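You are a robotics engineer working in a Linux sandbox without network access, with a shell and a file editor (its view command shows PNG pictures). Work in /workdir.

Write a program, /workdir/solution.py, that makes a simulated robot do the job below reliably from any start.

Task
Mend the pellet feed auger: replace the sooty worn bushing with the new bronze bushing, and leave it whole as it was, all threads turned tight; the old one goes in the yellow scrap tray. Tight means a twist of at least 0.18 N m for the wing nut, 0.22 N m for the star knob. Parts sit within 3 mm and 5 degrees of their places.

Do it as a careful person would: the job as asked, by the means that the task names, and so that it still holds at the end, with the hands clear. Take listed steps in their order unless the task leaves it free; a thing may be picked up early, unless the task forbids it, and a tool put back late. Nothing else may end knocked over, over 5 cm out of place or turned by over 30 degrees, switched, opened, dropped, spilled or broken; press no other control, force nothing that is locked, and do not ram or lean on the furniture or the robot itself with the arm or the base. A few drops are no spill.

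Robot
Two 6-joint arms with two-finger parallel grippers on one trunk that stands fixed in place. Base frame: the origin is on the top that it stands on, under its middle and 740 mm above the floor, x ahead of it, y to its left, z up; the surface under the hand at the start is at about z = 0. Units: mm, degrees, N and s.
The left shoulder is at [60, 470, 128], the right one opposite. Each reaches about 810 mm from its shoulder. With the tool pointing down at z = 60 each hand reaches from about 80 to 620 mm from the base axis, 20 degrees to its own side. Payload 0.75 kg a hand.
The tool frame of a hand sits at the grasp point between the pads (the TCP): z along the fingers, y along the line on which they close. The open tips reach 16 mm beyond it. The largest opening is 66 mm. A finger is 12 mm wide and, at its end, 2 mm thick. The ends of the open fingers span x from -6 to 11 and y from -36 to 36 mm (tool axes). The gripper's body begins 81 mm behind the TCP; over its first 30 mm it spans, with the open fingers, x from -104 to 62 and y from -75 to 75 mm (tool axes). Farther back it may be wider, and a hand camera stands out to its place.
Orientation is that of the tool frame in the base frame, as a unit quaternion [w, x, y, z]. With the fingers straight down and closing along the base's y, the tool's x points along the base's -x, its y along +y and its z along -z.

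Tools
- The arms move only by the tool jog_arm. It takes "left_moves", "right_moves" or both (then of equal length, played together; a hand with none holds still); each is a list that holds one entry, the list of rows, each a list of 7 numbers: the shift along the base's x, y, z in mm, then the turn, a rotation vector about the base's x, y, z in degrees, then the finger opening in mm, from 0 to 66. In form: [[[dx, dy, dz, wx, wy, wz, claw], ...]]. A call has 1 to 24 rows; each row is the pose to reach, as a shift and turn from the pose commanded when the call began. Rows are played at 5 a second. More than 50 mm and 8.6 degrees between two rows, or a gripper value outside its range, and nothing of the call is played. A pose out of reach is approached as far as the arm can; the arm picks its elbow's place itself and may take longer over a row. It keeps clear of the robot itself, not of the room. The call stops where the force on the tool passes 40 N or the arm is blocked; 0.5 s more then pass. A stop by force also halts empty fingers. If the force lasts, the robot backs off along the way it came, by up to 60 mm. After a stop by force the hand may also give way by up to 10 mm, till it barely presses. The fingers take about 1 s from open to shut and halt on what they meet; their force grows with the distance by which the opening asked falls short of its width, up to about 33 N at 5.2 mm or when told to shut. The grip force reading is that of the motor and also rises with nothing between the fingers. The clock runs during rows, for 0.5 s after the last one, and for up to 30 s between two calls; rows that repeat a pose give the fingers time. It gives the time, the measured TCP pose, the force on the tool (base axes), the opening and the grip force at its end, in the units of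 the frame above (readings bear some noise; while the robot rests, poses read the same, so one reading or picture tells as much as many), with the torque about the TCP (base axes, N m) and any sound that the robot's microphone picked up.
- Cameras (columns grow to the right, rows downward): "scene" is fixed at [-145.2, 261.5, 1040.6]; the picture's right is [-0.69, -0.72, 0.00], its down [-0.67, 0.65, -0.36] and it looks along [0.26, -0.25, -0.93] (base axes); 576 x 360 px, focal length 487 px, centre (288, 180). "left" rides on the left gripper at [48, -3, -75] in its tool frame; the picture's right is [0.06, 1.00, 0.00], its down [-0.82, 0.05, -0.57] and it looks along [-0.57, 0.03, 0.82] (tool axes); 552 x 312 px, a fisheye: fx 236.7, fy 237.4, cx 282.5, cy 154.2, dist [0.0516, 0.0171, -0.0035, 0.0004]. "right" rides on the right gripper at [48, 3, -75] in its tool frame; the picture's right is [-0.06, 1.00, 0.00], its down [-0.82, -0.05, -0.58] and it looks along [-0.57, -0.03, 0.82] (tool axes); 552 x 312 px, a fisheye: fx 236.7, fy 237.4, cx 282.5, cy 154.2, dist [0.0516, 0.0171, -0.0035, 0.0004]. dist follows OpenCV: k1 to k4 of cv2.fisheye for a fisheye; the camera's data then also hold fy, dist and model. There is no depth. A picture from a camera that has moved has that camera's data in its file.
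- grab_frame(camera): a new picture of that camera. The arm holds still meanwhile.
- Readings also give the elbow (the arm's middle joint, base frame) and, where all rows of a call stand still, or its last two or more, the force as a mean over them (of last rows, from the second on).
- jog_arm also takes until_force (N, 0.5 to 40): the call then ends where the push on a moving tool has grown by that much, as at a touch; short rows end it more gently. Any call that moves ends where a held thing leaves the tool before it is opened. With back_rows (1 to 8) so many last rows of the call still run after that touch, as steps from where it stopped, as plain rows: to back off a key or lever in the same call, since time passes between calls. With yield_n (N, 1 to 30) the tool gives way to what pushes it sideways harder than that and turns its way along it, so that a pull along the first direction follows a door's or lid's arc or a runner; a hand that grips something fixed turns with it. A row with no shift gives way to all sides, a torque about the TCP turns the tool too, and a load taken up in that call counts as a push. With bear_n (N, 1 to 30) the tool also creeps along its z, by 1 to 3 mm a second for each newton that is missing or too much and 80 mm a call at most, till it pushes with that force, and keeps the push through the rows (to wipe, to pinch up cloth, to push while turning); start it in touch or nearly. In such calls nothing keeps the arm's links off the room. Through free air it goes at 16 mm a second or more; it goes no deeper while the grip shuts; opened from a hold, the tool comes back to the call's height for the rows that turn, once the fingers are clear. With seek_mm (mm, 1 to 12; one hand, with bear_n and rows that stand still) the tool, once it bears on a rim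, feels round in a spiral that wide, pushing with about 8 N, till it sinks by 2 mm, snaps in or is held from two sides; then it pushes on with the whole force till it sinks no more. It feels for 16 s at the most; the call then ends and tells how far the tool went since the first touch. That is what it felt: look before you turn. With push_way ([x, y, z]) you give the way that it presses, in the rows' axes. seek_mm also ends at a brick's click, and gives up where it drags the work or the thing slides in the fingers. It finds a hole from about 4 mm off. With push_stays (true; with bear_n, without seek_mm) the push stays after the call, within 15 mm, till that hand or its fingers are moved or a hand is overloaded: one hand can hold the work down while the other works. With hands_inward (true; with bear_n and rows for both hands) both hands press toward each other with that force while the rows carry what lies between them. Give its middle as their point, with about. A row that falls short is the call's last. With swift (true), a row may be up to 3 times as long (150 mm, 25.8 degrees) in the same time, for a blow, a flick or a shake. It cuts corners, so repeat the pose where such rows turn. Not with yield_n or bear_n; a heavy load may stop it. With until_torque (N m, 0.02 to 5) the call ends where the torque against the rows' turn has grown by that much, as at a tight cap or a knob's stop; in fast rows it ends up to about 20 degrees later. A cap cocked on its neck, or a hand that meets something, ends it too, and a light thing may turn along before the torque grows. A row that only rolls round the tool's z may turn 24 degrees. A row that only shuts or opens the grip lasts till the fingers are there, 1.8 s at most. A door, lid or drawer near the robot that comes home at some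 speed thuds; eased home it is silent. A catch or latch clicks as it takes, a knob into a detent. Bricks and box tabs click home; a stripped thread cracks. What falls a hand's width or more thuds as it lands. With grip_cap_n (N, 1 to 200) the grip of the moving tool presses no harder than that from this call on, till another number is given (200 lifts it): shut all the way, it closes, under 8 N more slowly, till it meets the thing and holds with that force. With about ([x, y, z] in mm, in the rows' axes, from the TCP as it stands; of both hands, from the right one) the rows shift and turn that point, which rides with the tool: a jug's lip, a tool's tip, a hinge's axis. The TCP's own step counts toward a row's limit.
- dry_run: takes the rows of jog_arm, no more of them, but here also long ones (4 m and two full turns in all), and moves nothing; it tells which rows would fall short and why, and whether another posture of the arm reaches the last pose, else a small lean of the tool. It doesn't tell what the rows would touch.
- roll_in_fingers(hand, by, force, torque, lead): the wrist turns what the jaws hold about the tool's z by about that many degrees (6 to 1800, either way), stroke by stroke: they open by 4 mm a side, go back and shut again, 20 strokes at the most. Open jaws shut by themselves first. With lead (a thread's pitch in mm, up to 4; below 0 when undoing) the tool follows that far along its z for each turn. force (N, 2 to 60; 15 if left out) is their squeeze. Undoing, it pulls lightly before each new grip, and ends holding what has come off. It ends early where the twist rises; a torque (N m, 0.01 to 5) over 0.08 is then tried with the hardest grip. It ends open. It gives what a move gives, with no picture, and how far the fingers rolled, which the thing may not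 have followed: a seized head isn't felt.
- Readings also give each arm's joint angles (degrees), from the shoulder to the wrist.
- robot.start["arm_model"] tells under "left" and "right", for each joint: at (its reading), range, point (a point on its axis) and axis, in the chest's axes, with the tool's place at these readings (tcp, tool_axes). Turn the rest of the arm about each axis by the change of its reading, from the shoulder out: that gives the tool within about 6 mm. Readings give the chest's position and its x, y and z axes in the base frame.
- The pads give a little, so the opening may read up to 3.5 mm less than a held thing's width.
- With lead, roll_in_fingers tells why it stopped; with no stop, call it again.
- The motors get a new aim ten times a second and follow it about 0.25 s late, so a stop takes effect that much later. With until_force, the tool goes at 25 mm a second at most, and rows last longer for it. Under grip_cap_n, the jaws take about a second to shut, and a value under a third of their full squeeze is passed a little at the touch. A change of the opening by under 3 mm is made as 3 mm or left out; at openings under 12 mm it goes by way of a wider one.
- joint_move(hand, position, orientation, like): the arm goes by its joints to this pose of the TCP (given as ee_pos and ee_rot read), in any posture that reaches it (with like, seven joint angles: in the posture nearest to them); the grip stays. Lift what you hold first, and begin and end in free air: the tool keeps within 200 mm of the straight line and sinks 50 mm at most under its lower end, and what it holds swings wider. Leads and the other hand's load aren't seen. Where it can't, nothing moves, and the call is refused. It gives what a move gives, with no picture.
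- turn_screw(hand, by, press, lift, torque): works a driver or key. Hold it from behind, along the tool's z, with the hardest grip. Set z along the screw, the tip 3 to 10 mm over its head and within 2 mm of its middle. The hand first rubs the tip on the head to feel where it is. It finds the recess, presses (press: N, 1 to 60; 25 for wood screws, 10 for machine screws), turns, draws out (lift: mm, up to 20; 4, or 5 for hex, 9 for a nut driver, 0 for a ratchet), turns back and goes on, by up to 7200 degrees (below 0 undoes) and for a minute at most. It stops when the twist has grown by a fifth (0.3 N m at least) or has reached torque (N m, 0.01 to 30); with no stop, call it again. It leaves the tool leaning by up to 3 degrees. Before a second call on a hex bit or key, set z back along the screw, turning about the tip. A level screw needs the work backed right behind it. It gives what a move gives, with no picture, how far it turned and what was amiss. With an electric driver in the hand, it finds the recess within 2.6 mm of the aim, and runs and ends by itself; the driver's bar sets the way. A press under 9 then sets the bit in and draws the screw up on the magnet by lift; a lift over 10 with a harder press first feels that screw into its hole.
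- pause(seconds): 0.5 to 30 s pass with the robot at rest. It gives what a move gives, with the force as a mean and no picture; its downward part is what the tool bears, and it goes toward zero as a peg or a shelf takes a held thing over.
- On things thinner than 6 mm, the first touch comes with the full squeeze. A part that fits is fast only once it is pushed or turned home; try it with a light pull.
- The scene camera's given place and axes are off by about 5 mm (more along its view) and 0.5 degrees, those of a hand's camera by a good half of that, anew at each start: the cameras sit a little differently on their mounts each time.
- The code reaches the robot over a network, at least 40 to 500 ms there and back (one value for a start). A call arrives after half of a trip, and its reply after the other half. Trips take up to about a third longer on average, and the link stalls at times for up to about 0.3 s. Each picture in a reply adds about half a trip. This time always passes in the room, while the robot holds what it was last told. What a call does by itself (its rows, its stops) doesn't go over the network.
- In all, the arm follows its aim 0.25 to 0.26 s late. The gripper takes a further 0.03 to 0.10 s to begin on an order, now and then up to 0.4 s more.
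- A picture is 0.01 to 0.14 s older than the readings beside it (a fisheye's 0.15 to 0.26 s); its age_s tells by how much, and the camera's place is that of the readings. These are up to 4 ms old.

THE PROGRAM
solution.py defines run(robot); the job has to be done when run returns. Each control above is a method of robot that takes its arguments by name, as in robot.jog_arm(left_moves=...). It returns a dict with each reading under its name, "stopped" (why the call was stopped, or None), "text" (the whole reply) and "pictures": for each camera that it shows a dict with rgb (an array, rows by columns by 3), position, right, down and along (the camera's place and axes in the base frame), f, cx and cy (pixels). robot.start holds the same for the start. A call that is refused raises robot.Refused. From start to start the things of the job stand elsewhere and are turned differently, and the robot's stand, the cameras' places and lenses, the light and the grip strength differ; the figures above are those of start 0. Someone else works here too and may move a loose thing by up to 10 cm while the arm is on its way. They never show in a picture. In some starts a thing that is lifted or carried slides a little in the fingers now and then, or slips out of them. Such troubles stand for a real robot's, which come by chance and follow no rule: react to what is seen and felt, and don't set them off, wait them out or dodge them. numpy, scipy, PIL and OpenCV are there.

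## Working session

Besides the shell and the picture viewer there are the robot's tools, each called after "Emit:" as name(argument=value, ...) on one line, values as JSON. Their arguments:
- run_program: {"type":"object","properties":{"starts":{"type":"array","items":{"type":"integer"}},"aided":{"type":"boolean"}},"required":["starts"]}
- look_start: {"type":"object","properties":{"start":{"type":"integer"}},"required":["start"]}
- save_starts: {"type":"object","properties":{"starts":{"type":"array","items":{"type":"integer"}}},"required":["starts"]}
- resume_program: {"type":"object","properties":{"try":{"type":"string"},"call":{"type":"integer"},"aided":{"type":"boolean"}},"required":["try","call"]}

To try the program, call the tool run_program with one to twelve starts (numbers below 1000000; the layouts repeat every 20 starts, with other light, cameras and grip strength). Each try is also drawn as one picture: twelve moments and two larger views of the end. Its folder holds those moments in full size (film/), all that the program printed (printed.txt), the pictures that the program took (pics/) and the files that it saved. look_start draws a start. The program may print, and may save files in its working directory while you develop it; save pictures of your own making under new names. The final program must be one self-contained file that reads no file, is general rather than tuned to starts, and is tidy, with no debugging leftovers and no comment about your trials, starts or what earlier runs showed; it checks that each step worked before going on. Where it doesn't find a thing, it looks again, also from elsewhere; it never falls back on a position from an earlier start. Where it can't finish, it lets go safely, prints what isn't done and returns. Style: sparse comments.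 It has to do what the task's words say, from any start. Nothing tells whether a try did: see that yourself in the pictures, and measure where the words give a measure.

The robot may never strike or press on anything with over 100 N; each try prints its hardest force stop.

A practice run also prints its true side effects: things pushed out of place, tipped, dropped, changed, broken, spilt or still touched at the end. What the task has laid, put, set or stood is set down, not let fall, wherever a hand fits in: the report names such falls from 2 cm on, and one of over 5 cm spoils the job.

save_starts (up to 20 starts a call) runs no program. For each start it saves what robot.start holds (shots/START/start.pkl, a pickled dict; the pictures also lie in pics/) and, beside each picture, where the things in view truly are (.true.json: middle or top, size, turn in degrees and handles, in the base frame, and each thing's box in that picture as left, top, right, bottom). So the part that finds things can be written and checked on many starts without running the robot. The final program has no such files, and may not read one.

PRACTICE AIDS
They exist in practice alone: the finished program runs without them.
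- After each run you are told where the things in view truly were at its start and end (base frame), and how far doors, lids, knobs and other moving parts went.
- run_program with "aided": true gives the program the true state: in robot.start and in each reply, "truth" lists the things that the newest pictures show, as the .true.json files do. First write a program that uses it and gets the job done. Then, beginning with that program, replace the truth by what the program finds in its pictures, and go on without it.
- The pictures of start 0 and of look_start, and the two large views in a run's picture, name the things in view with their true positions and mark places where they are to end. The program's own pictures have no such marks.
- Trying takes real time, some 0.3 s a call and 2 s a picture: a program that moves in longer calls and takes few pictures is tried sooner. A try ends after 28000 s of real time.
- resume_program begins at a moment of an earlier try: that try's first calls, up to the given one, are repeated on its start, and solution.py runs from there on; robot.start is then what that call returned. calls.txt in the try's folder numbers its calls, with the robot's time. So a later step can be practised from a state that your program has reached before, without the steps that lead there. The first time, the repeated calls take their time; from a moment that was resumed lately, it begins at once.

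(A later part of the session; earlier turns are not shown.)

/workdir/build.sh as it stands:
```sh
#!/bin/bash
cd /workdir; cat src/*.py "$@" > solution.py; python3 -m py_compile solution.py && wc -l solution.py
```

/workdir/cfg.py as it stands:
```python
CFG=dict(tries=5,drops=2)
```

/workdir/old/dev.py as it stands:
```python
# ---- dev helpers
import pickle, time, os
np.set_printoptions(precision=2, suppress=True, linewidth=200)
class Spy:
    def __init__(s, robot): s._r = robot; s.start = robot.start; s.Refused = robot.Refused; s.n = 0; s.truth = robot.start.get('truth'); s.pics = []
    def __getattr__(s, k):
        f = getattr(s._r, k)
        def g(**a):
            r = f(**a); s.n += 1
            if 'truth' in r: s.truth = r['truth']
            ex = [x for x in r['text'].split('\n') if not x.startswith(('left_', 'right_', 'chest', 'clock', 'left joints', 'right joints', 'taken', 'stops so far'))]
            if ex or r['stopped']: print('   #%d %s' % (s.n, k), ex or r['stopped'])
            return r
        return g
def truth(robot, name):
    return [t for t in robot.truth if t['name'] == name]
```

```bash
cd /workdir && cat src/20_vision.py src/30_model.py dev.py plansim.py
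```

```text
FINGER = np.array([(-34, 9, -72), (-22.4, 5.7, -40), (-2, 0, 16), (7.7, 0, 16), (7.7, 2.1, 16), (14.8, 17.4, -20),
                   (20, 19, -24), (20, 75, -24), (0, 95, -60), (-34, 60, -72)])
FINGER_EDGES = [((5.4, 0.06, 15.95), (-2.0, 0.06, 16.02), np.linspace(0.1, 0.75, 6)),
                ((-2.0, 0.06, 16.02), (-22.45, 5.73, -40), np.linspace(0.08, 0.9, 22)),
                ((15.94, 19.81, -25), (7.72, 2.1, 16), np.linspace(0.25, 0.92, 16))]


class View:
    """One picture with its lens."""

    def __init__(self, picture):
        self.rgb = picture["rgb"]
        self.height, self.width = self.rgb.shape[:2]
        self.f = np.array([picture["f"], picture.get("fy", picture["f"])])
        self.c = np.array([picture["cx"], picture["cy"]]) - 0.5
        self.k = picture.get("dist")
        axes = np.array([picture["right"], picture["down"], picture["along"]]).T
        self.read = pose(Rotation.from_matrix(axes).as_matrix(), picture["position"])
        self.pose = self.read
        self.lab = cv2.GaussianBlur(cv2.cvtColor(self.rgb.astype(np.float32) / 255, cv2.COLOR_RGB2LAB), (0, 0), 0.6)
        self.masked = np.zeros((self.height, self.width), bool)

    def pixels(self, P, camera=None):
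        C = carry(inv(self.pose if camera is None else camera), P)
        if self.k is None:
            return C[..., :2] / np.maximum(C[..., 2:], 1e-3) * self.f + self.c
        r = np.hypot(C[..., 0], C[..., 1]) + 1e-9
        t = np.arctan2(r, C[..., 2])
        return C[..., :2] * (t * self.stretch(t) / r)[..., None] * self.f + self.c

    def stretch(self, t):
        t2, k = t * t, self.k
        return 1 + t2 * (k[0] + t2 * (k[1] + t2 * (k[2] + t2 * k[3])))

    def rays(self, uv):
        """Unit rays in the camera's own axes."""
        m = (np.asarray(uv, float) - self.c) / self.f
        r = np.hypot(m[..., 0], m[..., 1]) + 1e-9
        t = np.arctan(r)
        if self.k is not None:
            for _ in range(8):
                t = r / self.stretch(t)
        return np.concatenate([m * (np.sin(t) / r)[..., None], np.cos(t)[..., None]], -1)

    def on_level(self, uv, z):
        d = self.rays(uv) @ self.pose[:3, :3].T
        return self.pose[:3, 3] + d * ((z - self.pose[2, 3]) / np.minimum(d[..., 2:], -1e-3))

    def sample(self, uv, image=None):
        uv = np.atleast_2d(uv).astype(np.float32)
        flat = uv.reshape(-1, uv.shape[-2], 2)
        out = cv2.remap(self.lab if image is None else image, flat[..., 0], flat[..., 1], cv2.INTER_CUBIC,
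                        borderMode=cv2.BORDER_REPLICATE)
        return out.reshape(uv.shape[:-1] + out.shape[2:])

    def clear(self, uv):
        i = np.round(uv).astype(int)
        ok = (i[..., 0] >= 0) & (i[..., 0] < self.width) & (i[..., 1] >= 0) & (i[..., 1] < self.height)
        ok[ok] = ~self.masked[i[ok][:, 1], i[ok][:, 0]]
        return ok

    def mask_fingers(self, mount, opening):
        t = np.linspace(0, 1, 8, endpoint=False)[:, None, None]
        outline = (FINGER + t * (np.roll(FINGER, -1, 0) - FINGER)).transpose(1, 0, 2).reshape(-1, 3) + Y * opening / 2
        mask = np.zeros((self.height, self.width), np.uint8)
        for side in (-1, 1):
            cv2.fillPoly(mask, [np.round(self.pixels(outline * (1, side, 1), mount)).astype(np.int32)], 1)
        rows, cols = np.mgrid[:self.height, :self.width]
        mask[np.hypot(cols - self.c[0], rows - self.c[1]) > 1.13 * self.f[0]] = 1
        mask[[0, -1]] = 1
        self.masked = cv2.dilate(mask, np.ones((5, 5), np.uint8)) > 0

    def project_edges(self, P, along, camera):
        uv = self.pixels(P, camera)
        t = self.pixels(P + 0.2 * along, camera) - uv
        length = np.linalg.norm(t, axis=1) + 1e-9
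        return uv, np.c_[t[:, 1], -t[:, 0]] / length[:, None], length * 5

    def edges_near(self, uv, normal, reach, rising=False):
        """Offsets and strengths of the three strongest edges along each normal."""
        t = np.arange(-reach - 1, reach + 1.1, 0.5)
        line = uv[:, None] + t[None, :, None] * normal[:, None]
        side = np.c_[-normal[:, 1], normal[:, 0]][:, None]
        profile = sum(self.sample(line + k * side) for k in (-1, 0, 1)) / 3
        slope = profile[:, 2:] - profile[:, :-2]
        g = np.maximum(slope[..., 0], 0) if rising else np.linalg.norm(slope, axis=2)
        a, b, c = g[:, :-2], g[:, 1:-1], g[:, 2:]
        peak = np.where((b > a) & (b >= c), b, 0)
        offset = t[2:-2] + 0.25 * (a - c) / np.minimum(a - 2 * b + c, -1e-6)
        best = np.argsort(-peak, 1)[:, :3]
        return np.take_along_axis(offset, best, 1), np.take_along_axis(peak, best, 1)

    def contrasts(self):
        """For each of 12 directions, how much of an edge lies across it at each pixel."""
        gx, gy = (cv2.Sobel(self.lab, cv2.CV_32F, i, 1 - i) / 8 for i in (1, 0))
        maps = []
        for a in np.arange(12) * np.pi / 12:
            c, s = np.cos(a), np.sin(a)
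            g = np.clip(np.linalg.norm(gx * c + gy * s, axis=2) - np.linalg.norm(gy * c - gx * s, axis=2), 0, None)
            g = np.where(self.masked, 0.1, g / (g + 2)).astype(np.float32)
            maps.append(cv2.GaussianBlur(g, (0, 0), 1.5))
        return np.array(maps)

    def contrast(self, P, along, camera, shifts):
        """The mean contrast that these edges meet when moved by each of the shifts, in pixels."""
        uv, normal, _ = self.project_edges(P, along, camera)
        bins = np.round(np.arctan2(normal[:, 1], normal[:, 0]) / np.pi * 12).astype(int) % 12
        x, y = (np.clip(np.round(uv[:, i] + shifts[:, i, None]).astype(int), 0, size - 1) for i, size in enumerate((self.width, self.height)))
        return self.contrasts[bins, y, x].mean(1)

    def best_turn(self, P, along, camera, reach):
        """The turn of the camera, by up to reach pixels, that lays these edges on the most contrast."""
        shifts, middle = square(reach, 1), np.median(self.pixels(P, camera), 0)
        best = shifts[self.contrast(P, along, camera, shifts).argmax()]
        return pose(rot(np.degrees(np.cross(self.rays(middle + best), self.rays(middle)))))


class Solid:
    """An upright prism: a round one, or one over a polygon. Plain solids hide edges but offer none."""

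    def __init__(self, z0, z1, centre=(0, 0), radius=None, outline=None, plain=False, bore=0.0, rims=(0, 1), uprights=True):
        self.z, self.centre, self.radius, self.bore = (z0, z1), np.array(centre, float), radius, bore
        self.outline = None if outline is None else np.array(outline, float) + self.centre
        self.plain, self.rims, self.uprights = plain, rims, uprights

    def edges(self, eye, step):
        points, along = [], []

        def line(a, b):
            a, b = np.array(a, float), np.array(b, float)
            n = max(1, round(norm(b - a) / step))
            points.append(a + (np.arange(n)[:, None] + 0.5) / n * (b - a))
            along.append(np.tile((b - a) / norm(b - a), (n, 1)))

        def circle(radius, z):
            a = np.linspace(0, 2 * np.pi, max(12, int(2 * np.pi * radius / step)), endpoint=False)
            points.append(np.c_[self.centre + radius * np.c_[np.cos(a), np.sin(a)], 0 * a + z])
            along.append(np.c_[-np.sin(a), np.cos(a), 0 * a])

        for z in (self.z[i] for i in self.rims):
            if self.outline is None:
                circle(self.radius, z)
            else:
                for a, b in zip(self.outline, np.roll(self.outline, -1, 0)):
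                    line((*a, z), (*b, z))
        if self.bore:
            circle(self.bore, self.z[int(eye[2] > self.z[0])])
        corners = self.outline
        if corners is None:
            d = eye[:2] - self.centre
            a = np.arctan2(d[1], d[0]) + np.array([-1, 1]) * np.arccos(min(1, self.radius / (norm(d) + 1e-6)))
            corners = self.centre + self.radius * np.c_[np.cos(a), np.sin(a)]
        elif self.radius:
            facing = np.linalg.det(np.stack([np.roll(corners, -1, 0) - corners, eye[:2] - corners], 1)) > 0
            corners = corners[facing != np.roll(facing, 1)]
        for c in corners if self.uprights else ():
            line((*c, self.z[0]), (*c, self.z[1]))
        return np.vstack(points), np.vstack(along)

    def points(self, step=6.0):
        """Points all over its walls and its top."""
        if self.outline is None:
            a = np.linspace(0, 2 * np.pi, max(8, int(2 * np.pi * self.radius / step)), endpoint=False)
            rim = self.centre + self.radius * np.c_[np.cos(a), np.sin(a)]
        else:
            rim = np.vstack([np.linspace(a, b, 1 + int(norm(b - a) / step), endpoint=False)
                             for a, b in zip(self.outline, np.roll(self.outline, -1, 0))])
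        top = np.mgrid[rim[:, 0].min():rim[:, 0].max():step * 1.5, rim[:, 1].min():rim[:, 1].max():step * 1.5].reshape(2, -1).T
        if self.outline is None:
            top = top[np.linalg.norm(top - self.centre, axis=1) < self.radius]
        levels = np.linspace(*self.z, 2 + int((self.z[1] - self.z[0]) / step / 2))
        return np.vstack([np.c_[xy, np.full(len(xy), z)] for xy, z in [(top, self.z[1]), *((rim, z) for z in levels)]])

    def hides(self, P, eye, skin=0.3):
        D = eye - P
        D = np.where(np.abs(D) < 1e-6, 1e-6, D)
        a, b = (self.z[0] + skin - P[:, 2]) / D[:, 2], (self.z[1] - skin - P[:, 2]) / D[:, 2]
        near, far = np.maximum(np.minimum(a, b), 0), np.minimum(np.maximum(a, b), 1)
        if self.radius is None:
            a = (self.outline.min(0) + skin - P[:, :2]) / D[:, :2]
            b = (self.outline.max(0) - skin - P[:, :2]) / D[:, :2]
            return np.minimum(far, np.maximum(a, b).min(1)) > np.maximum(near, np.minimum(a, b).max(1))
        o = P[:, :2] - self.centre
        A, B = (D[:, :2] ** 2).sum(1), (o * D[:, :2]).sum(1)
        root = np.sqrt(np.maximum(B * B - A * ((o * o).sum(1) - (self.radius - skin) ** 2), 0))
        return np.minimum(far, (root - B) / A) > np.maximum(near, (-root - B) / A)


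class Wire:
    """An edge that hides nothing."""

    plain = False

    def __init__(self, points):
        self.points = np.array(points, float)

    def edges(self, eye, step):
        along = np.gradient(self.points, axis=0)
        return self.points, along / np.linalg.norm(along, axis=1)[:, None]

    def hides(self, P, eye, skin):
        return np.zeros(len(P), bool)


def ring(radius, z0, z1, centre=(0, 0), **options):
    """A round solid of which only the top rim shows."""
    return Solid(z0, z1, centre, radius, rims=(1,), uprights=False, **options)


def block(x0, x1, y0, y1, z0, z1, **options):
    return Solid(z0, z1, outline=[(x0, y0), (x1, y0), (x1, y1), (x0, y1)], **options)


def lobed(count, radius, depth, points):
    a = np.linspace(0, 2 * np.pi, count * points, endpoint=False)
    return (radius - depth * (1 - np.cos(count * a)) / 2)[:, None] * np.c_[np.cos(a), np.sin(a)]


def rounded(x, y, radius):
    a = np.radians([0, 45, 90])
    corner = np.c_[x - radius + radius * np.cos(a), y - radius + radius * np.sin(a)]
    return np.vstack([corner, corner[::-1] * (-1, 1), -corner, corner[::-1] * (1, -1)])


def seen_edges(view, solids, camera, others=(), step=2.0):
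    """Edge points of the solids that this camera sees; others are (solids, their pose in the same frame)."""
    eye = camera[:3, 3]
    P, along = (np.vstack(a) for a in zip(*(s.edges(eye, step) for s in solids if not s.plain)))
    uv, normal, length = view.project_edges(P, along, camera)
    ok = view.clear(uv) & (length > 0.2)
    for shape, T in [(solids, np.eye(4)), *others]:
        local, local_eye = carry(inv(T), P), carry(inv(T), eye)
        for s in shape:
            ok &= ~s.hides(local, local_eye, 0.3 if shape is solids else -0.5)
    return P[ok], along[ok]


def fit_edges(view, edges, camera_at, prior, reaches, noise=1.2, rising=False, start=0.0):
    """Fits the parameters d of camera_at(d) so that edges(camera) meet the picture's.

    Gives d, its covariance, the share of edge points that were met, and their number."""
    d, weight = np.zeros(len(prior)) + start, np.linalg.inv(prior)
    spread, share, count = prior, 0.0, 0
    for reach in reaches:
        camera = camera_at(d)
        P, along = edges(camera)
        if len(P) < 8:
            return d, prior, 0.0, 0
        uv, normal, _ = view.project_edges(P, along, camera)
        offset, strength = view.edges_near(uv, normal, reach, rising)
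        w = np.clip((strength - 1) / 5, 0, 1) / (1 + (offset / max(reach / 3, 0.6)) ** 2) ** 2
        e, w = offset[np.arange(len(P)), w.argmax(1)], w.max(1)
        J = np.array([((view.pixels(P, camera_at(d + 0.01 * unit)) - uv) * normal).sum(1) * 100 for unit in np.eye(len(d))]).T
        spread = np.linalg.inv(J.T @ (J * w[:, None]) / noise ** 2 + weight)
        d = d + spread @ (J.T @ (w * e) / noise ** 2 - weight @ d)
        share, count = float(np.mean((np.abs(e) < 0.9) & (w > 0.08))), len(P)
    return d, spread, share, count


def fit_part(view, shape, guess, spread, reaches, others=(), camera=None, step=1.5):
    """The pose near the guess at which the shape's edges meet the picture's, and the share that do."""
    camera = view.pose if camera is None else camera
    around = [(solids, inv(guess) @ T) for solids, T in others]
    d, _, share, _ = fit_edges(view, lambda eye: seen_edges(view, shape, eye, around, step),
                               lambda d: inv(nudge(guess, d)) @ camera, spread, reaches, 0.8)
    return nudge(guess, d), share


def slide_into_place(views, shape, guess, shifts):
    """The guess, slid by that one of the level shifts with which the shape's edges meet the most contrast, and that contrast."""
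    shifts, score = np.c_[shifts, np.zeros(len(shifts))], np.zeros(len(shifts))
    for view in views:
        camera = inv(guess) @ view.pose
        P, along = seen_edges(view, shape, camera)
        if len(P) >= 8:
            middle = carry(guess, P.mean(0))
            score += view.contrast(P, along, camera, view.pixels(middle + shifts) - view.pixels(middle))
    return pose(p=shifts[score.argmax()]) @ guess, score.max()


def cloud(solids):
    return np.vstack([s.points() for s in solids])


class Kind:
    """How a part looks and is held: pinch is the pads' height over its foot, period the turn between like grips.

    For a part that has tipped over, fallen gives the pinch and width, sides the edges, rests the tilts and spins."""

    def __init__(self, edges, bulk, pinch, width, period, pitch=0.0, travel=0.0, fallen=None, sides=None, rests=()):
        self.edges, self.bulk, self.points = edges, bulk, cloud(bulk)
        self.low, self.high = self.points.min(0), self.points.max(0)
        self.pinch, self.width, self.period, self.pitch, self.travel = pinch, width, period, pitch, travel
        self.fallen, self.sides, self.rests = fallen or (pinch, width), sides or edges, [(0, 0), *rests]

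    def shape(self, tilt):
        return self.sides if tilt > 30 else self.edges
< truncated lines 299-361 >
...e), Solid(SHOULDER, SHAFT_TOP, radius=4, plain=True)]
HOUSING_POINTS = cloud(HOUSING)
SEATED_PLATE = block(-70, 70, -20, 20, 106, 116)
TRAY = [ring(None, 0, 25, outline=rounded(64.5, 49.5, 8))]
TRAY_POINTS = cloud([block(-65, 65, -50, -45, 0, 25), block(-65, 65, 45, 50, 0, 25),
                     block(-65, -60, -50, 50, 0, 25), block(60, 65, -50, 50, 0, 25)])
TRAY_FLOOR = 4.0
# The robot's post and its two bases, and a wall that may stand at either end of the table.
FIXTURES = np.vstack([cloud([Solid(0, 30, radius=45), Solid(0, 150, radius=25)]),
                      *(Solid(0, z, (60, y), r).points(10) for y in (-470, 470) for z, r in ((30, 100), (170, 50))),
                      list(itertools.product(range(0, 640, 20), (-605, 605), range(15, 500, 30)))])
# How each is spotted from afar: a colour, the level and half sizes of its patch, and the shape.
AUGER_MARK = "red", 113, (70, 20), HOUSING + [SEATED_PLATE]
TRAY_MARK = "yellow", 15, (65, 50), TRAY

ARC = np.radians(np.linspace(20, 170, 12))
WING = np.array([(7.3, 3.3), (14, 6.5), (17, 12.5), (16.5, 17.5), (14, 19.7), (9.5, 19.7), (7.3, 17.5), (6.7, 11)])
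WING = np.vstack([np.linspace(a, b, 3, endpoint=False) for a, b in zip(WING, WING[1:])])
BUSHING = Kind([Solid(12, 24, radius=17, bore=6.4), Solid(0, 12, radius=10, bore=6.4, rims=(0,))],
               [Solid(12, 24, radius=17), Solid(0, 12, radius=10)], 19, 32, 15,
               fallen=(18, 32), rests=((60, 0), (90, 0), (180, 0)))
PLATE = Kind([block(-70, 70, -20, 20, 0, 10), ring(6.8, 0, 10), *(ring(3.45, 0, 10, (STUD * i, 0)) for i in (-1, 1))],
             [block(-70, 70, -20, 20, 0, 10)], 6.5, 39.5, 180)
NUT = Kind([ring(7.04, 0, 11, bore=3.1),
            *(Wire(np.c_[i * (12 + 5.1 * np.cos(ARC)), 0 * ARC + 1.76 * j, 13.6 + 6.2 * np.sin(ARC)]) for i in (-1, 1) for j in (-1, 1))],
           [Solid(0, 11, radius=7), block(-17, 17, -2, 2, 4, 20)], 7.5, 12.5, 180, pitch=1.0, travel=6.3,
           fallen=(13.6, 32), rests=((90, 72), (90, 90), (90, 108), (117, 90)),
           sides=[Solid(0, 11, radius=6.6), *(Wire(np.insert(WING * (i, 1), 1, 0, 1)) for i in (-1, 1))])
GEAR = Kind([ring(24, 0, 14, outline=lobed(24, 28, 3.6, 2), bore=4.3)], [Solid(0, 14, radius=28)], 7.5, 53.2, 15,
            fallen=(7, 53.2), sides=[Solid(0, 14, radius=24, outline=lobed(24, 28, 3.6, 2), bore=4.3)], rests=((90, 0),))
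KNOB = Kind([ring(14, 15, 28.5, outline=lobed(6, 16.85, 3.05, 10)), Solid(0, 15, radius=8, plain=True)],
            [Solid(16, 28.5, radius=16.5), Solid(0, 16, radius=8.5)], 20.5, 30, 60, pitch=1.25, travel=8.0,
            fallen=(21.7, 31), rests=((68, 30), (90, 30), (180, 0)),
            sides=[Solid(16.2, 28.5, radius=15, outline=lobed(6, 16.5, 3.6, 10)), Solid(0, 16.2, radius=8.6, bore=4, rims=(0,))])


class Part:
    """One part. Its pose is in the auger's frame while it is on its pin, else in the base frame, or None if not known.

    Its gates are the heights at which it may catch on its way down the pin, each with the play that it has there."""

    def __init__(self, name, kind, seat, gates, colour=None, pinned=True):
        self.name, self.kind, self.seat, self.gates, self.colour = name, kind, upright(seat), gates, colour
        self.top = gates[0][0]
        self.pinned, self.pose, self.last_seen = pinned, self.seat if pinned else None, None
        self.lifted_at, self.threaded, self.aloft = 0.0, False, False

    def height(self):
        """How far above its seat it is on its pin."""
        return self.pose[2, 3] - self.seat[2, 3]

    def put_on(self, height, yaw):
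        self.pinned, self.pose = True, upright(self.seat[:3, 3] + Z * np.clip(height, 0, self.kind.travel), yaw)

    def tilt(self):
        """How it lies, or lay before it was lifted."""
        return self.lifted_at if self.pose is None else tilt_of(self.pose)

    def lose(self, T, slipped=False):
        self.pinned, self.threaded, self.pose, self.last_seen = False, False, None, T[:3, 3]
        self.aloft = slipped or T[2, 3] > 60


# ---- dev helpers
import pickle, time, os, io, traceback
np.set_printoptions(precision=1, suppress=True, linewidth=200)
_print = print
def print(*a, **k):
    if not str(a[0]).startswith('Mishap'): _print(*a, **k)
class Spy:
    def __init__(s, robot, n=0): s._r = robot; s.start = robot.start; s.Refused = robot.Refused; s.n = n; s.truth = {}; s.fresh = []; s.clock=robot.start['clock']; s.note(robot.start); s.last=robot.start
    def note(s, r):
        for t in r.get('truth') or []:
            s.truth[t['name'] + ('' if 'nut' not in t['name'] else str([u for u in r['truth'] if 'nut' in u['name']].index(t)))] = t
        if r.get('truth') is not None: s.fresh = r['truth']
    def __getattr__(s, k):
        f = getattr(s._r, k)
        def g(**a):
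            r = f(**a); s.n += 1; s.note(r); s.clock = r.get('clock', s.clock)
            if 'left_force' in r: s.last = r
            ex = [x for x in r['text'].split('\n') if not x.strip().startswith(('left_', 'right_', 'chest', 'clock', 'left joints', 'right joints', 'taken', 'stops so far', 'hardest press', 'hardest press of'))]
            if k != 'dry_run' and (ex or r['stopped']): say('!', k, str(ex or r['stopped'])[:170].replace('the commanded pose is now the measured one', ''))
            return r
        return g
LOG, MOVES, D = [], [], {}
TRACE = open('trace.txt', 'w')
def say(*a, loud=False):
    r = D['robot']; line = '%d %.0fs ' % (r.n, r.clock) + ' '.join(('%.2f' % x if isinstance(x, float) else str(x)) for x in a)
    print(line, file=TRACE, flush=True)
    if loud: print(line)
def ps(T): return '%s y%.0f t%.0f' % (T[:3, 3], yaw_of(T), min(tilt_of(T), 180 - tilt_of(T)))
def true_of(part):
    key = part.name.split()[-1]; 
    return [(t['centre'], t['yaw'], t['tilt']) for t in getattr(D['robot'], 'fresh', []) if key in t['name'] and 'centre' in t]
def hook(cls, name, after, before=None):
    f = getattr(cls, name)
    def g(self, *a, **k):
        pre = before(self, *a, **k) if before else None
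        r = f(self, *a, **k); after(self, r, pre, *a, **k); return r
    setattr(cls, name, g)
def logscene(job, v, pre):
    v.idx = len(LOG); LOG.append(dict(tag='scene', rgb=v.rgb, f=v.f, c=v.c, k=v.k, pose=v.pose, tool=None, truth=getattr(job.robot, 'fresh', None)))
hook(Job, 'scene', logscene)
hook(Job, 'find_auger', lambda s, r, pre, views: say('auger', r, s.cal.x[:3], s.arm.errors()[:6], s.scene_shift))
def logpic(arm, v, pre):
    v.entry = dict(tag='%d' % arm.robot.n, rgb=v.rgb, f=v.f, c=v.c, k=v.k, pose=v.pose, tool=v.tool, op=arm.opening, truth=getattr(arm.robot, 'fresh', None), auger=arm.cal.auger(), load=arm.load and arm.load.name, grasp=arm.grasp, arm=arm.name)
    v.idx = len(LOG); LOG.append(v.entry)
hook(Arm, 'look', logpic)
def repose(arm, r, pre, v):
    if hasattr(v, 'entry'): v.entry.update(pose=v.pose, tool=v.tool, auger=arm.cal.auger())
hook(Arm, 'place', repose)
hook(Arm, 'fit_auger', lambda s, r, pre, v, *a, **k: say('  pic', v.idx, 'auger', r, float(v.share), v.count, 'corr', gap(v.tool, pre), 'at', ps(v.tool)), lambda s, v, *a, **k: v.tool)
hook(Arm, 'fit_fingers', lambda s, r, pre, v: r or say('  pic', v.idx, 'FINGERS FAILED'))
def played(s, r, pre, targets, *a, **k):
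    MOVES.append((s.name, pre, targets[-1], s.q, s.lag, s.learned, k.get("learn"), s.load and s.load.name))
    say('    mv', ps(s.tool), 'err', gap(s.tool, s.tool_at(targets[-1])), 'op', s.opening, 'F', np.array(r[s.name + '_force']), 'tw', float(s.twist))
hook(Arm, 'play', played, lambda s, *a, **k: s.q)
def owner(s, shape): return [p for p in s.parts if shape in (p.kind.edges, p.kind.sides)][0]
hook(Job, 'match', lambda s, r, pre, v, shape, guess, *a, **k: say('  pic', v.idx, 'held' if len(a) > 1 else 'part', owner(s, shape).name.split()[-1], ps(r[0]), 'T%.0f' % tilt_of(r[0]), 'moved', gap(r[0], guess[len(guess) // 2 * (len(a) < 2)]), 'n', len(guess), 'share', float(r[1]), true_of(owner(s, shape))))
hook(Job, 'blobs', lambda s, r, pre, part, views, o: say('  blobs', part.name, [v.idx for v in views], *[T[:2, 3] for T in r[:5]]))
hook(Job, 'find_tray', lambda s, r, pre, *a: say('  tray', ps(s.tray)))
hook(Job, 'see_tray', lambda s, r, pre, *a: say('  tray seen', ps(s.tray)))
hook(Job, 'close_on', lambda s, r, pre, arm, part: say('  shut', part.name, arm.opening))
hook(Arm, 'send', lambda s, r, pre, rows, *a, **k: len(rows) == 1 and abs(rows[0][5]) > 3 and say('    twist', float(s.twist), float(s.lag[5])))
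hook(Pin, 'note', lambda s, r, pre, o, play, passed: say('  gate', 'passed' if passed else 'MISS', o, play, 'next', s.likeliest()))
_send, _lift = Arm.send, Job.lift
def lift(job, arm, part, grasp):
    D['lifts'] = D.get('lifts', -1) + 1
    if D['lifts'] in D['plan']:
        D['armed'] = D['plan'][D['lifts']]
    _lift(job, arm, part, grasp)
def send(arm, rows, claw=None, **o):
    if not arm.load: D['armed'] = None
    if D.get('armed') is not None and arm.load and claw is None and len(rows) >= 4:
        if D['armed'] >= len(rows): D['armed'] -= len(rows)
        else:
            k = min(D['armed'], len(rows) - 1); D['armed'] = None; name = arm.load.name
            at = nudge(arm.tool, rows[k]) @ arm.grasp
            _send(arm, rows[:k + 2], ([0] * k + [min(66, arm.opening + 12)] * 2)[:len(rows)], **o)
            r = arm.grip(0); arm.rest(2.0); D['dropped'] = name
            say('DROP', name, at[:3, 3].round(), loud=True)
            return r
    return _send(arm, rows, claw, **o)
Arm.send, Job.lift = send, lift
def landed(s, r, pre, part, *a):
    if D.get('dropped') == part.name and part.pose is not None:
        D['dropped'] = None; say('FOUND', 'pin' if part.pinned else '', s.where(part)[:3, 3].round(), 'T%.0f' % tilt_of(part.pose), loud=True)
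hook(Job, 'search', landed)
hook(Job, 'rescue', lambda *a: None, lambda s, part: say('RESCUE', part.name, loud=True))
_on_auger = Job.on_auger
def on_auger(s, part):
    for T, share in _on_auger(s, part):
        say('  perch', part.name, float(share), T is not None and (carry(inv(s.cal.auger()), part.kind.middle(T)).round(), round(tilt_of(T))), true_of(part)); yield T, share
Job.on_auger = on_auger
class Pk(pickle.Pickler):
    def persistent_id(s, o):
        if o is D['robot']: return 'ROBOT'
        if isinstance(o, (type, Kind)):
            for k, v in globals().items():
                if v is o: return k
class Unpk(pickle.Unpickler):
    def persistent_load(s, k): return D['robot'] if k == 'ROBOT' else globals()[k]
CFG = {}
exec(open('/workdir/cfg.py').read())
def run(robot):
    first = 0; rng = np.random.default_rng(int(abs(robot.start['left_ee_pos'][0] * 1000 + robot.start['right_force'][0] * 10)))
    D['plan'] = CFG.get('plan') or {int(i): int(rng.choice([3, 4, rng.integers(5, 35), rng.integers(5, 35)])) for i in rng.choice(CFG.get('among', 12), CFG.get('drops', 0), replace=False)}
    if CFG.get('resume'):
        path, first = CFG['resume']; D['robot'] = Spy(robot)
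        job, n = Unpk(open('/workdir/runs/%s/ck_%d.pkl' % (path, first), 'rb')).load(); D['robot'].n = n
        for p in job.parts: p.threaded = getattr(p, 'threaded', False)
        for a in job.arms:
            q = a.q; a.take(robot.start) if a.name + '_ee_pos' in robot.start else None; a.lag = a.lag + q - a.q
    else:
        D['robot'] = Spy(robot); job = Job(D['robot'])
    t0 = time.time()
    try:
        for i, (what, step, arguments) in enumerate(job.steps()):
            if i < first: continue
            if i > CFG.get('last', 99): break
            Pk(open('ck_%d.pkl' % i, 'wb')).dump((job, D['robot'].n)); say('STEP', i, what, loud=CFG.get('loud', False))
            def traced(*a):
                try: step(*a)
                except (Trouble, robot.Refused) as e:
                    key = (D['robot'].n, str(e)); say('MISHAP', i, e, loud=key != D.get('said')); D['said'] = key
                    Pk(open('mis_%d.pkl' % D['robot'].n, 'wb')).dump((job, D['robot'].n)); raise
            if job.attempt(traced, arguments, CFG.get('tries', 8)): raise Trouble('gave up')
        say('DONE', loud=True)
    except Exception as e:
        say('FAILED', i, what, repr(e), loud=True); traceback.print_exc(file=TRACE)
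        if not isinstance(e, Trouble): print(traceback.format_exc()[-700:])
    finally:
        try:
            v = View(D['robot'].grab_frame(camera='scene')['pictures']['scene']); LOG.append(dict(tag='end', rgb=v.rgb, f=v.f, c=v.c, k=v.k, pose=v.pose, tool=None, truth=getattr(D['robot'], 'fresh', None)))
        except Exception: pass
        pickle.dump(LOG, open('log.pkl', 'wb')); pickle.dump(MOVES, open('moves.pkl', 'wb')); print('real %.0f s, cpu %.0f s' % (time.time() - t0, time.process_time())); TRACE.flush()
# offline check of the planner on surveyed maps
from t5 import *
import time
def desc(W): return '%.0f/%.0f'%(yaw_of(W),np.degrees(np.arcsin(W[2,0]))*-1)+('c%.0f'%np.degrees(np.arcsin(W[2,1])) if abs(W[2,1])>.02 else '')
ST=dict(detours=0)
_d=Planner.detour
def detour(s,*a): ST['detours']+=1;return _d(s,*a)
Planner.detour=detour
def world(n):
    J=surveyed('03%d_start%d'%(5+(n>89),n))[0];log=[]
    for a in J.arms: a.q=Arm.HOME.copy();a.calibrated=True
    def go(arm,T,op):
        q=arm.reach(T,spare=.4);P=J.planner(arm);legs=P.route(q,op);d=ST.pop('detours');ST['detours']=0
        room=min(P.rooms([arm.q]+sum(legs,[]),op,[])) if legs else -99
        if d or room<4: log.append('[D%d r%.0f]'%(d,room))
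        arm.q=q
    def pick(arm,part,places):
        h=J.hold(arm,part,places);assert h is not None;W=J.where(part)@h;log.append(arm.name[0]*(arm is not J.arm)+desc(W)+('a%.0f'%carry(h,Z*12)[0] if part is J.plate else ''))
        go(arm,raised(W,J.rise(part)),part.kind.grip(part.pose)[2]);arm.load,arm.grasp=part,inv(h);arm.opening=part.kind.grip(part.pose)[1]
        part.lifted_at,part.pose,part.pinned=part.tilt(),None,False
    def unscrew(arm,part):
        h=J.planner(arm,part).hold(part.kind,J.where(part),35,J.spots(part),True);W=J.where(part)@h;log.append(desc(W));go(arm,raised(W,35),50);arm.load,arm.grasp=part,inv(upright((0,0,0),-yaw_of(h))@h);arm.opening=part.kind.width
        part.pose,part.pinned=None,False
    def set_down(arm,places):
        T=J.planner(arm).place_for_load(places);W=T@inv(arm.grasp);log.append('>%d,%d;'%(*T[:2,3],) if T[2,3]<50 else ';');go(arm,raised(W,places.rise),arm.opening);arm.load.pose=T;arm.load=None;arm.opening=min(66,arm.opening+14)
    def fit(part):
        arm=J.fetch(part,lambda:J.seats(part),[J.arm]);set_down(arm,J.seats(part));part.pose=inv(J.cal.auger())@part.pose;part.pinned=True
    J.pick,J.unscrew,J.set_down,J.fit=pick,unscrew,set_down,fit;J.hover=J.see_tray=lambda *a:None
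    return J,log
if __name__=='__main__':
  for n in map(int,sys.argv[1:]):
    J,log=world(n);t0=time.time()
    for what,step,args in J.steps()[1:-1]:
        try: step(*args)
        except Exception as e: log.append('FAIL %s %r'%(what,e));break
    print(n,'%.0fs'%(time.time()-t0),' '.join(log).replace(' >','>').replace(' ;',';'),flush=True)
```

```bash
cd /workdir && (timeout 570 python3 plansim.py 80 81 82 88 91 95 > /tmp/p1.txt 2>&1 &  timeout 570 python3 plansim.py 90 92 94 97 99 84 > /tmp/p2.txt 2>&1; wait); cat /tmp/p1.txt /tmp/p2.txt; sed -n 14,82p src/30_model.py
```

```text
80 63s -15/-12>220,280; 45/-12>80,240; 15/-12>240,360; 0/-6>320,500; [D1 r10] -90/36a0 [D1 r11]>280,-200; 90/-42>136,-214; 75/-12; -60/36a0; -0/-6 [D1 r11]; [D1 r10] -120/-12; -0/-12; -120/-12;
81 24s 166/12>200,-260; -44/-18>280,-320; 136/12>260,-200; -179/18>340,-240; -89/-30c-6a0>320,-420; 16/-42>109,170; 90/-18; 30/-30c-6a0; 30/18; 60/12; 45/-18; 150/12;
82 28s -46/-0>320,300; -46/-0>320,400; -46/-0>240,280; -31/-0>400,320; -91/-0a0>140,220; 14/-24>273,-147; -30/-6; -90/-0a0; -90/-0; -0/-0; -15/-0; -30/-0;
88 33s -61/-0>220,280; -61/-0>300,340; -61/-0>320,240; -31/-0>320,440; -91/-12a0>80,240; -91/-24>179,-155; -75/-0; 30/-12a0; 60/-0; -90/-0; 0/-0; -30/-0;
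91 78s -60/-0>220,280; -75/-0>280,360; -60/-0>320,460; -30/-0>140,260; [D1 r11] -90/12a0 [D1 r11]>300,-100; -90/-24>180,-171; -15/-12; -60/12a0; 90/-0 [D1 r11]; [D1 r11] -90/-0; -15/-0; -30/-0;
95 26s -59/-0>240,300; -74/-0>300,380; -59/-0>320,280; -29/-0>340,200; -89/-0a0>400,360; -59/-18>192,-140; -75/-0; -90/-0a0; -90/-0; -30/-0; -15/-0; -30/-0;
90 28s -45/-0>340,240; -60/-0>240,240; 90/-12>400,180; -45/-0>420,260; -90/-0a0>320,340; 0/24>154,-152; -15/-0; -0/-0a0; -30/-0; 30/-12; -60/-0; -30/-0;
92 62s 16/-12>200,280; 46/-24>40,240; -14/-18>120,280; 1/-6>200,220; 91/-12c6a0>320,520; [D1 r10] -104/42 [D1 r11]>132,-203; 90/-12; -0/-12c6a0 [D1 r11]; [D1 r11] 90/-6; -0/-18; 15/-24; -120/-12;
94 36s -46/-0>260,240; -76/-0>160,240; -61/-0>280,320; -46/-0>360,360; -91/-0a0>320,440; -91/18>165,-123; -95/30; -0/-0a0; -0/-0; -30/-0; -75/-0; -30/-0;
97 47s -45/-0>220,280; -60/-0>320,440; -60/-0>260,360; -45/-0>440,460; -90/-0a0>520,440; -90/-24>179,-165; -160/-24; [D0 r-0] -90/-0a0; -0/-0; -90/-0; 0/-0; -0/-0;
99 29s -61/-0>220,280; -61/-0>300,340; -61/-0>300,240; -46/-0>320,440; -91/-0a0>400,360; 14/-24>171,-160; -105/-0; 90/-0a0; -0/-0; -30/-0; -30/-0; -30/-0;
84 36s -45/-0>280,300; -60/-0>200,260; -45/-0>280,380; -30/-0>200,-40; -90/-0a0>300,500; -120/-24>285,-147; -75/-0; -120/-0a0; -90/-0; 180/-0; 30/-0; -150/-0;
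        self.fallen, self.sides, self.rests = fallen or (pinch, width), sides or edges, [(0, 0), *rests]

    def shape(self, tilt):
        return self.sides if tilt > 30 else self.edges

    def grip(self, T):
        """The pinch, the width and the opening to come with, for the part at T."""
        pinch, width = self.fallen if tilt_of(T) > 30 else (self.pinch, self.width)
        return pinch, width, min(66.0, width + 20)

    def laid(self, tilt, spin=0.0):
        """Its pose on the table when tilted so far, with its pinch over the origin."""
        T = pose(rot(Y * tilt) @ rot(Z * spin))
        body = cloud([s for s in self.bulk if s.radius] or self.bulk)
        return nudge(T, np.r_[-self.grip(T)[0] * T[0, 2], 0, -carry(T, body)[:, 2].min(), 0, 0, 0])

    def middle(self, T):
        return carry(T, Z * self.high[2] / 2)

    def floor(self, T):
        return carry(T, self.points)[:, 2].min()

    def holds(self, T, step, lean, along, cant):
        """Poses of a hand, in the frame of the part at T, that leans so far ahead and cants so far sideways."""
        pinch, tilt, turns = self.grip(T)[0], tilt_of(T), np.arange(0, 360, step)
        if tilt < 30:
            lift = (abs(lean) / 15 if self.pitch else max(-lean, 0) / 11) + abs(cant) / 3
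            point = pose(rot(X * cant), (along, 0, pinch + lift))
            hands = [T @ point @ hand_pose((0, 0, 0), turn, lean) for turn in turns]
        else:
            point, lowest = carry(T, Z * pinch), max(self.floor(T), 0) + 5 + abs(lean) / 12
            point[2] = point[2] if point[2] > lowest + 3 else lowest
            yaws = yaw_of(T) + turns if tilt > 150 else heading(T[:3, 2]) + np.array([0, 180])
            hands = [hand_pose(point, yaw, lean) for yaw in yaws]
        return inv(T) @ np.array(hands) @ pose(p=-Z * PADS)

    def rough_holds(self, T):
        """For each heading: an opening, poses of a hand that gets the part at T between its fingers at all, and their costs."""
        points, long = carry(T, self.points), self.high[0] > 33
        for turn in range(0, 360, 15):
            yaw = heading(T[:3, 0] if long or tilt_of(T) % 170 < 10 else T[:3, 2]) + turn
            width, hands, costs = np.ptp(points @ rot(Z * yaw)[:, 1]), [], []
            opening = min(66.0, round(width) + 18)
            for lean, cant, along in itertools.product(range(-48, 49, 12), range(-24, 25, 8), (0, 28, -28, 55, -55) if long else (0,)):
                hand = hand_pose(self.middle(T) + along * T[:3, 0], yaw, lean) @ pose(rot(X * cant)) @ pose(p=-Z * PADS)
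                hand = raised(hand, max(points[:, 2].min(), 0) + 1.5 - carry(hand, fingertips(opening))[:, 2].min())
                if carry(hand, Z * 16)[2] < points[:, 2].max() - 3:
                    hands.append(hand)
                    costs.append(abs(lean) / 20 + abs(cant) / 8 + abs(along) / 20 + width / 25 + 1.5 * (turn % 90 > 0))
            if hands and (width < 60 or long and width < 80):
                yield opening, np.array(hands), np.array(costs)


def fingertips(opening):
    return [(x, y * opening / 2, 16) for x in (-2, 7.7) for y in (-1, 1)]


PADS = 12.0  # how far beyond the TCP the pads pinch
# The auger's frame: origin on the table under the shaft, x along the plate. Its chute may be on either side.
STUD = 55.0
STUD_THREAD, STUD_TOP, SHOULDER, SHAFT_THREAD, SHAFT_TOP = 116.0, 128.0, 136.0, 150.0, 164.0
HOUSING = [block(-85.4, 85.4, -60.3, 60.3, 0, 4), Solid(4, 80, radius=30.5, rims=()), block(-70, 70, -36, 36, 80, 94),
           block(-23.1, 23.1, -74.5, 74.5, 20, 61.3, plain=True), ring(10.4, 93, 94),
           *(ring(4.7, 4, 9.5, (70.2 * i, 45.2 * j)) for i in (-1, 1) for j in (-1, 1)),
           *(ring(6.85, 94, 106, (STUD * i, 0)) for i in (-1, 1)),
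           *(Solid(106, STUD_TOP, (STUD * i, 0), 3, plain=True) for i in (-1, 1)),
           Solid(94, SHOULDER, radius=6, plain=True), Solid(SHOULDER, SHAFT_TOP, radius=4, plain=True)]
HOUSING_POINTS = cloud(HOUSING)
SEATED_PLATE = block(-70, 70, -20, 20, 106, 116)
```

```bash
cd /workdir && rm -rf old/src_061 && cp -r src old/src_061 && echo "CFG=dict(tries=8,drops=1)" > cfg.py && ./build.sh dev.py
```

```text
2214 solution.py
```

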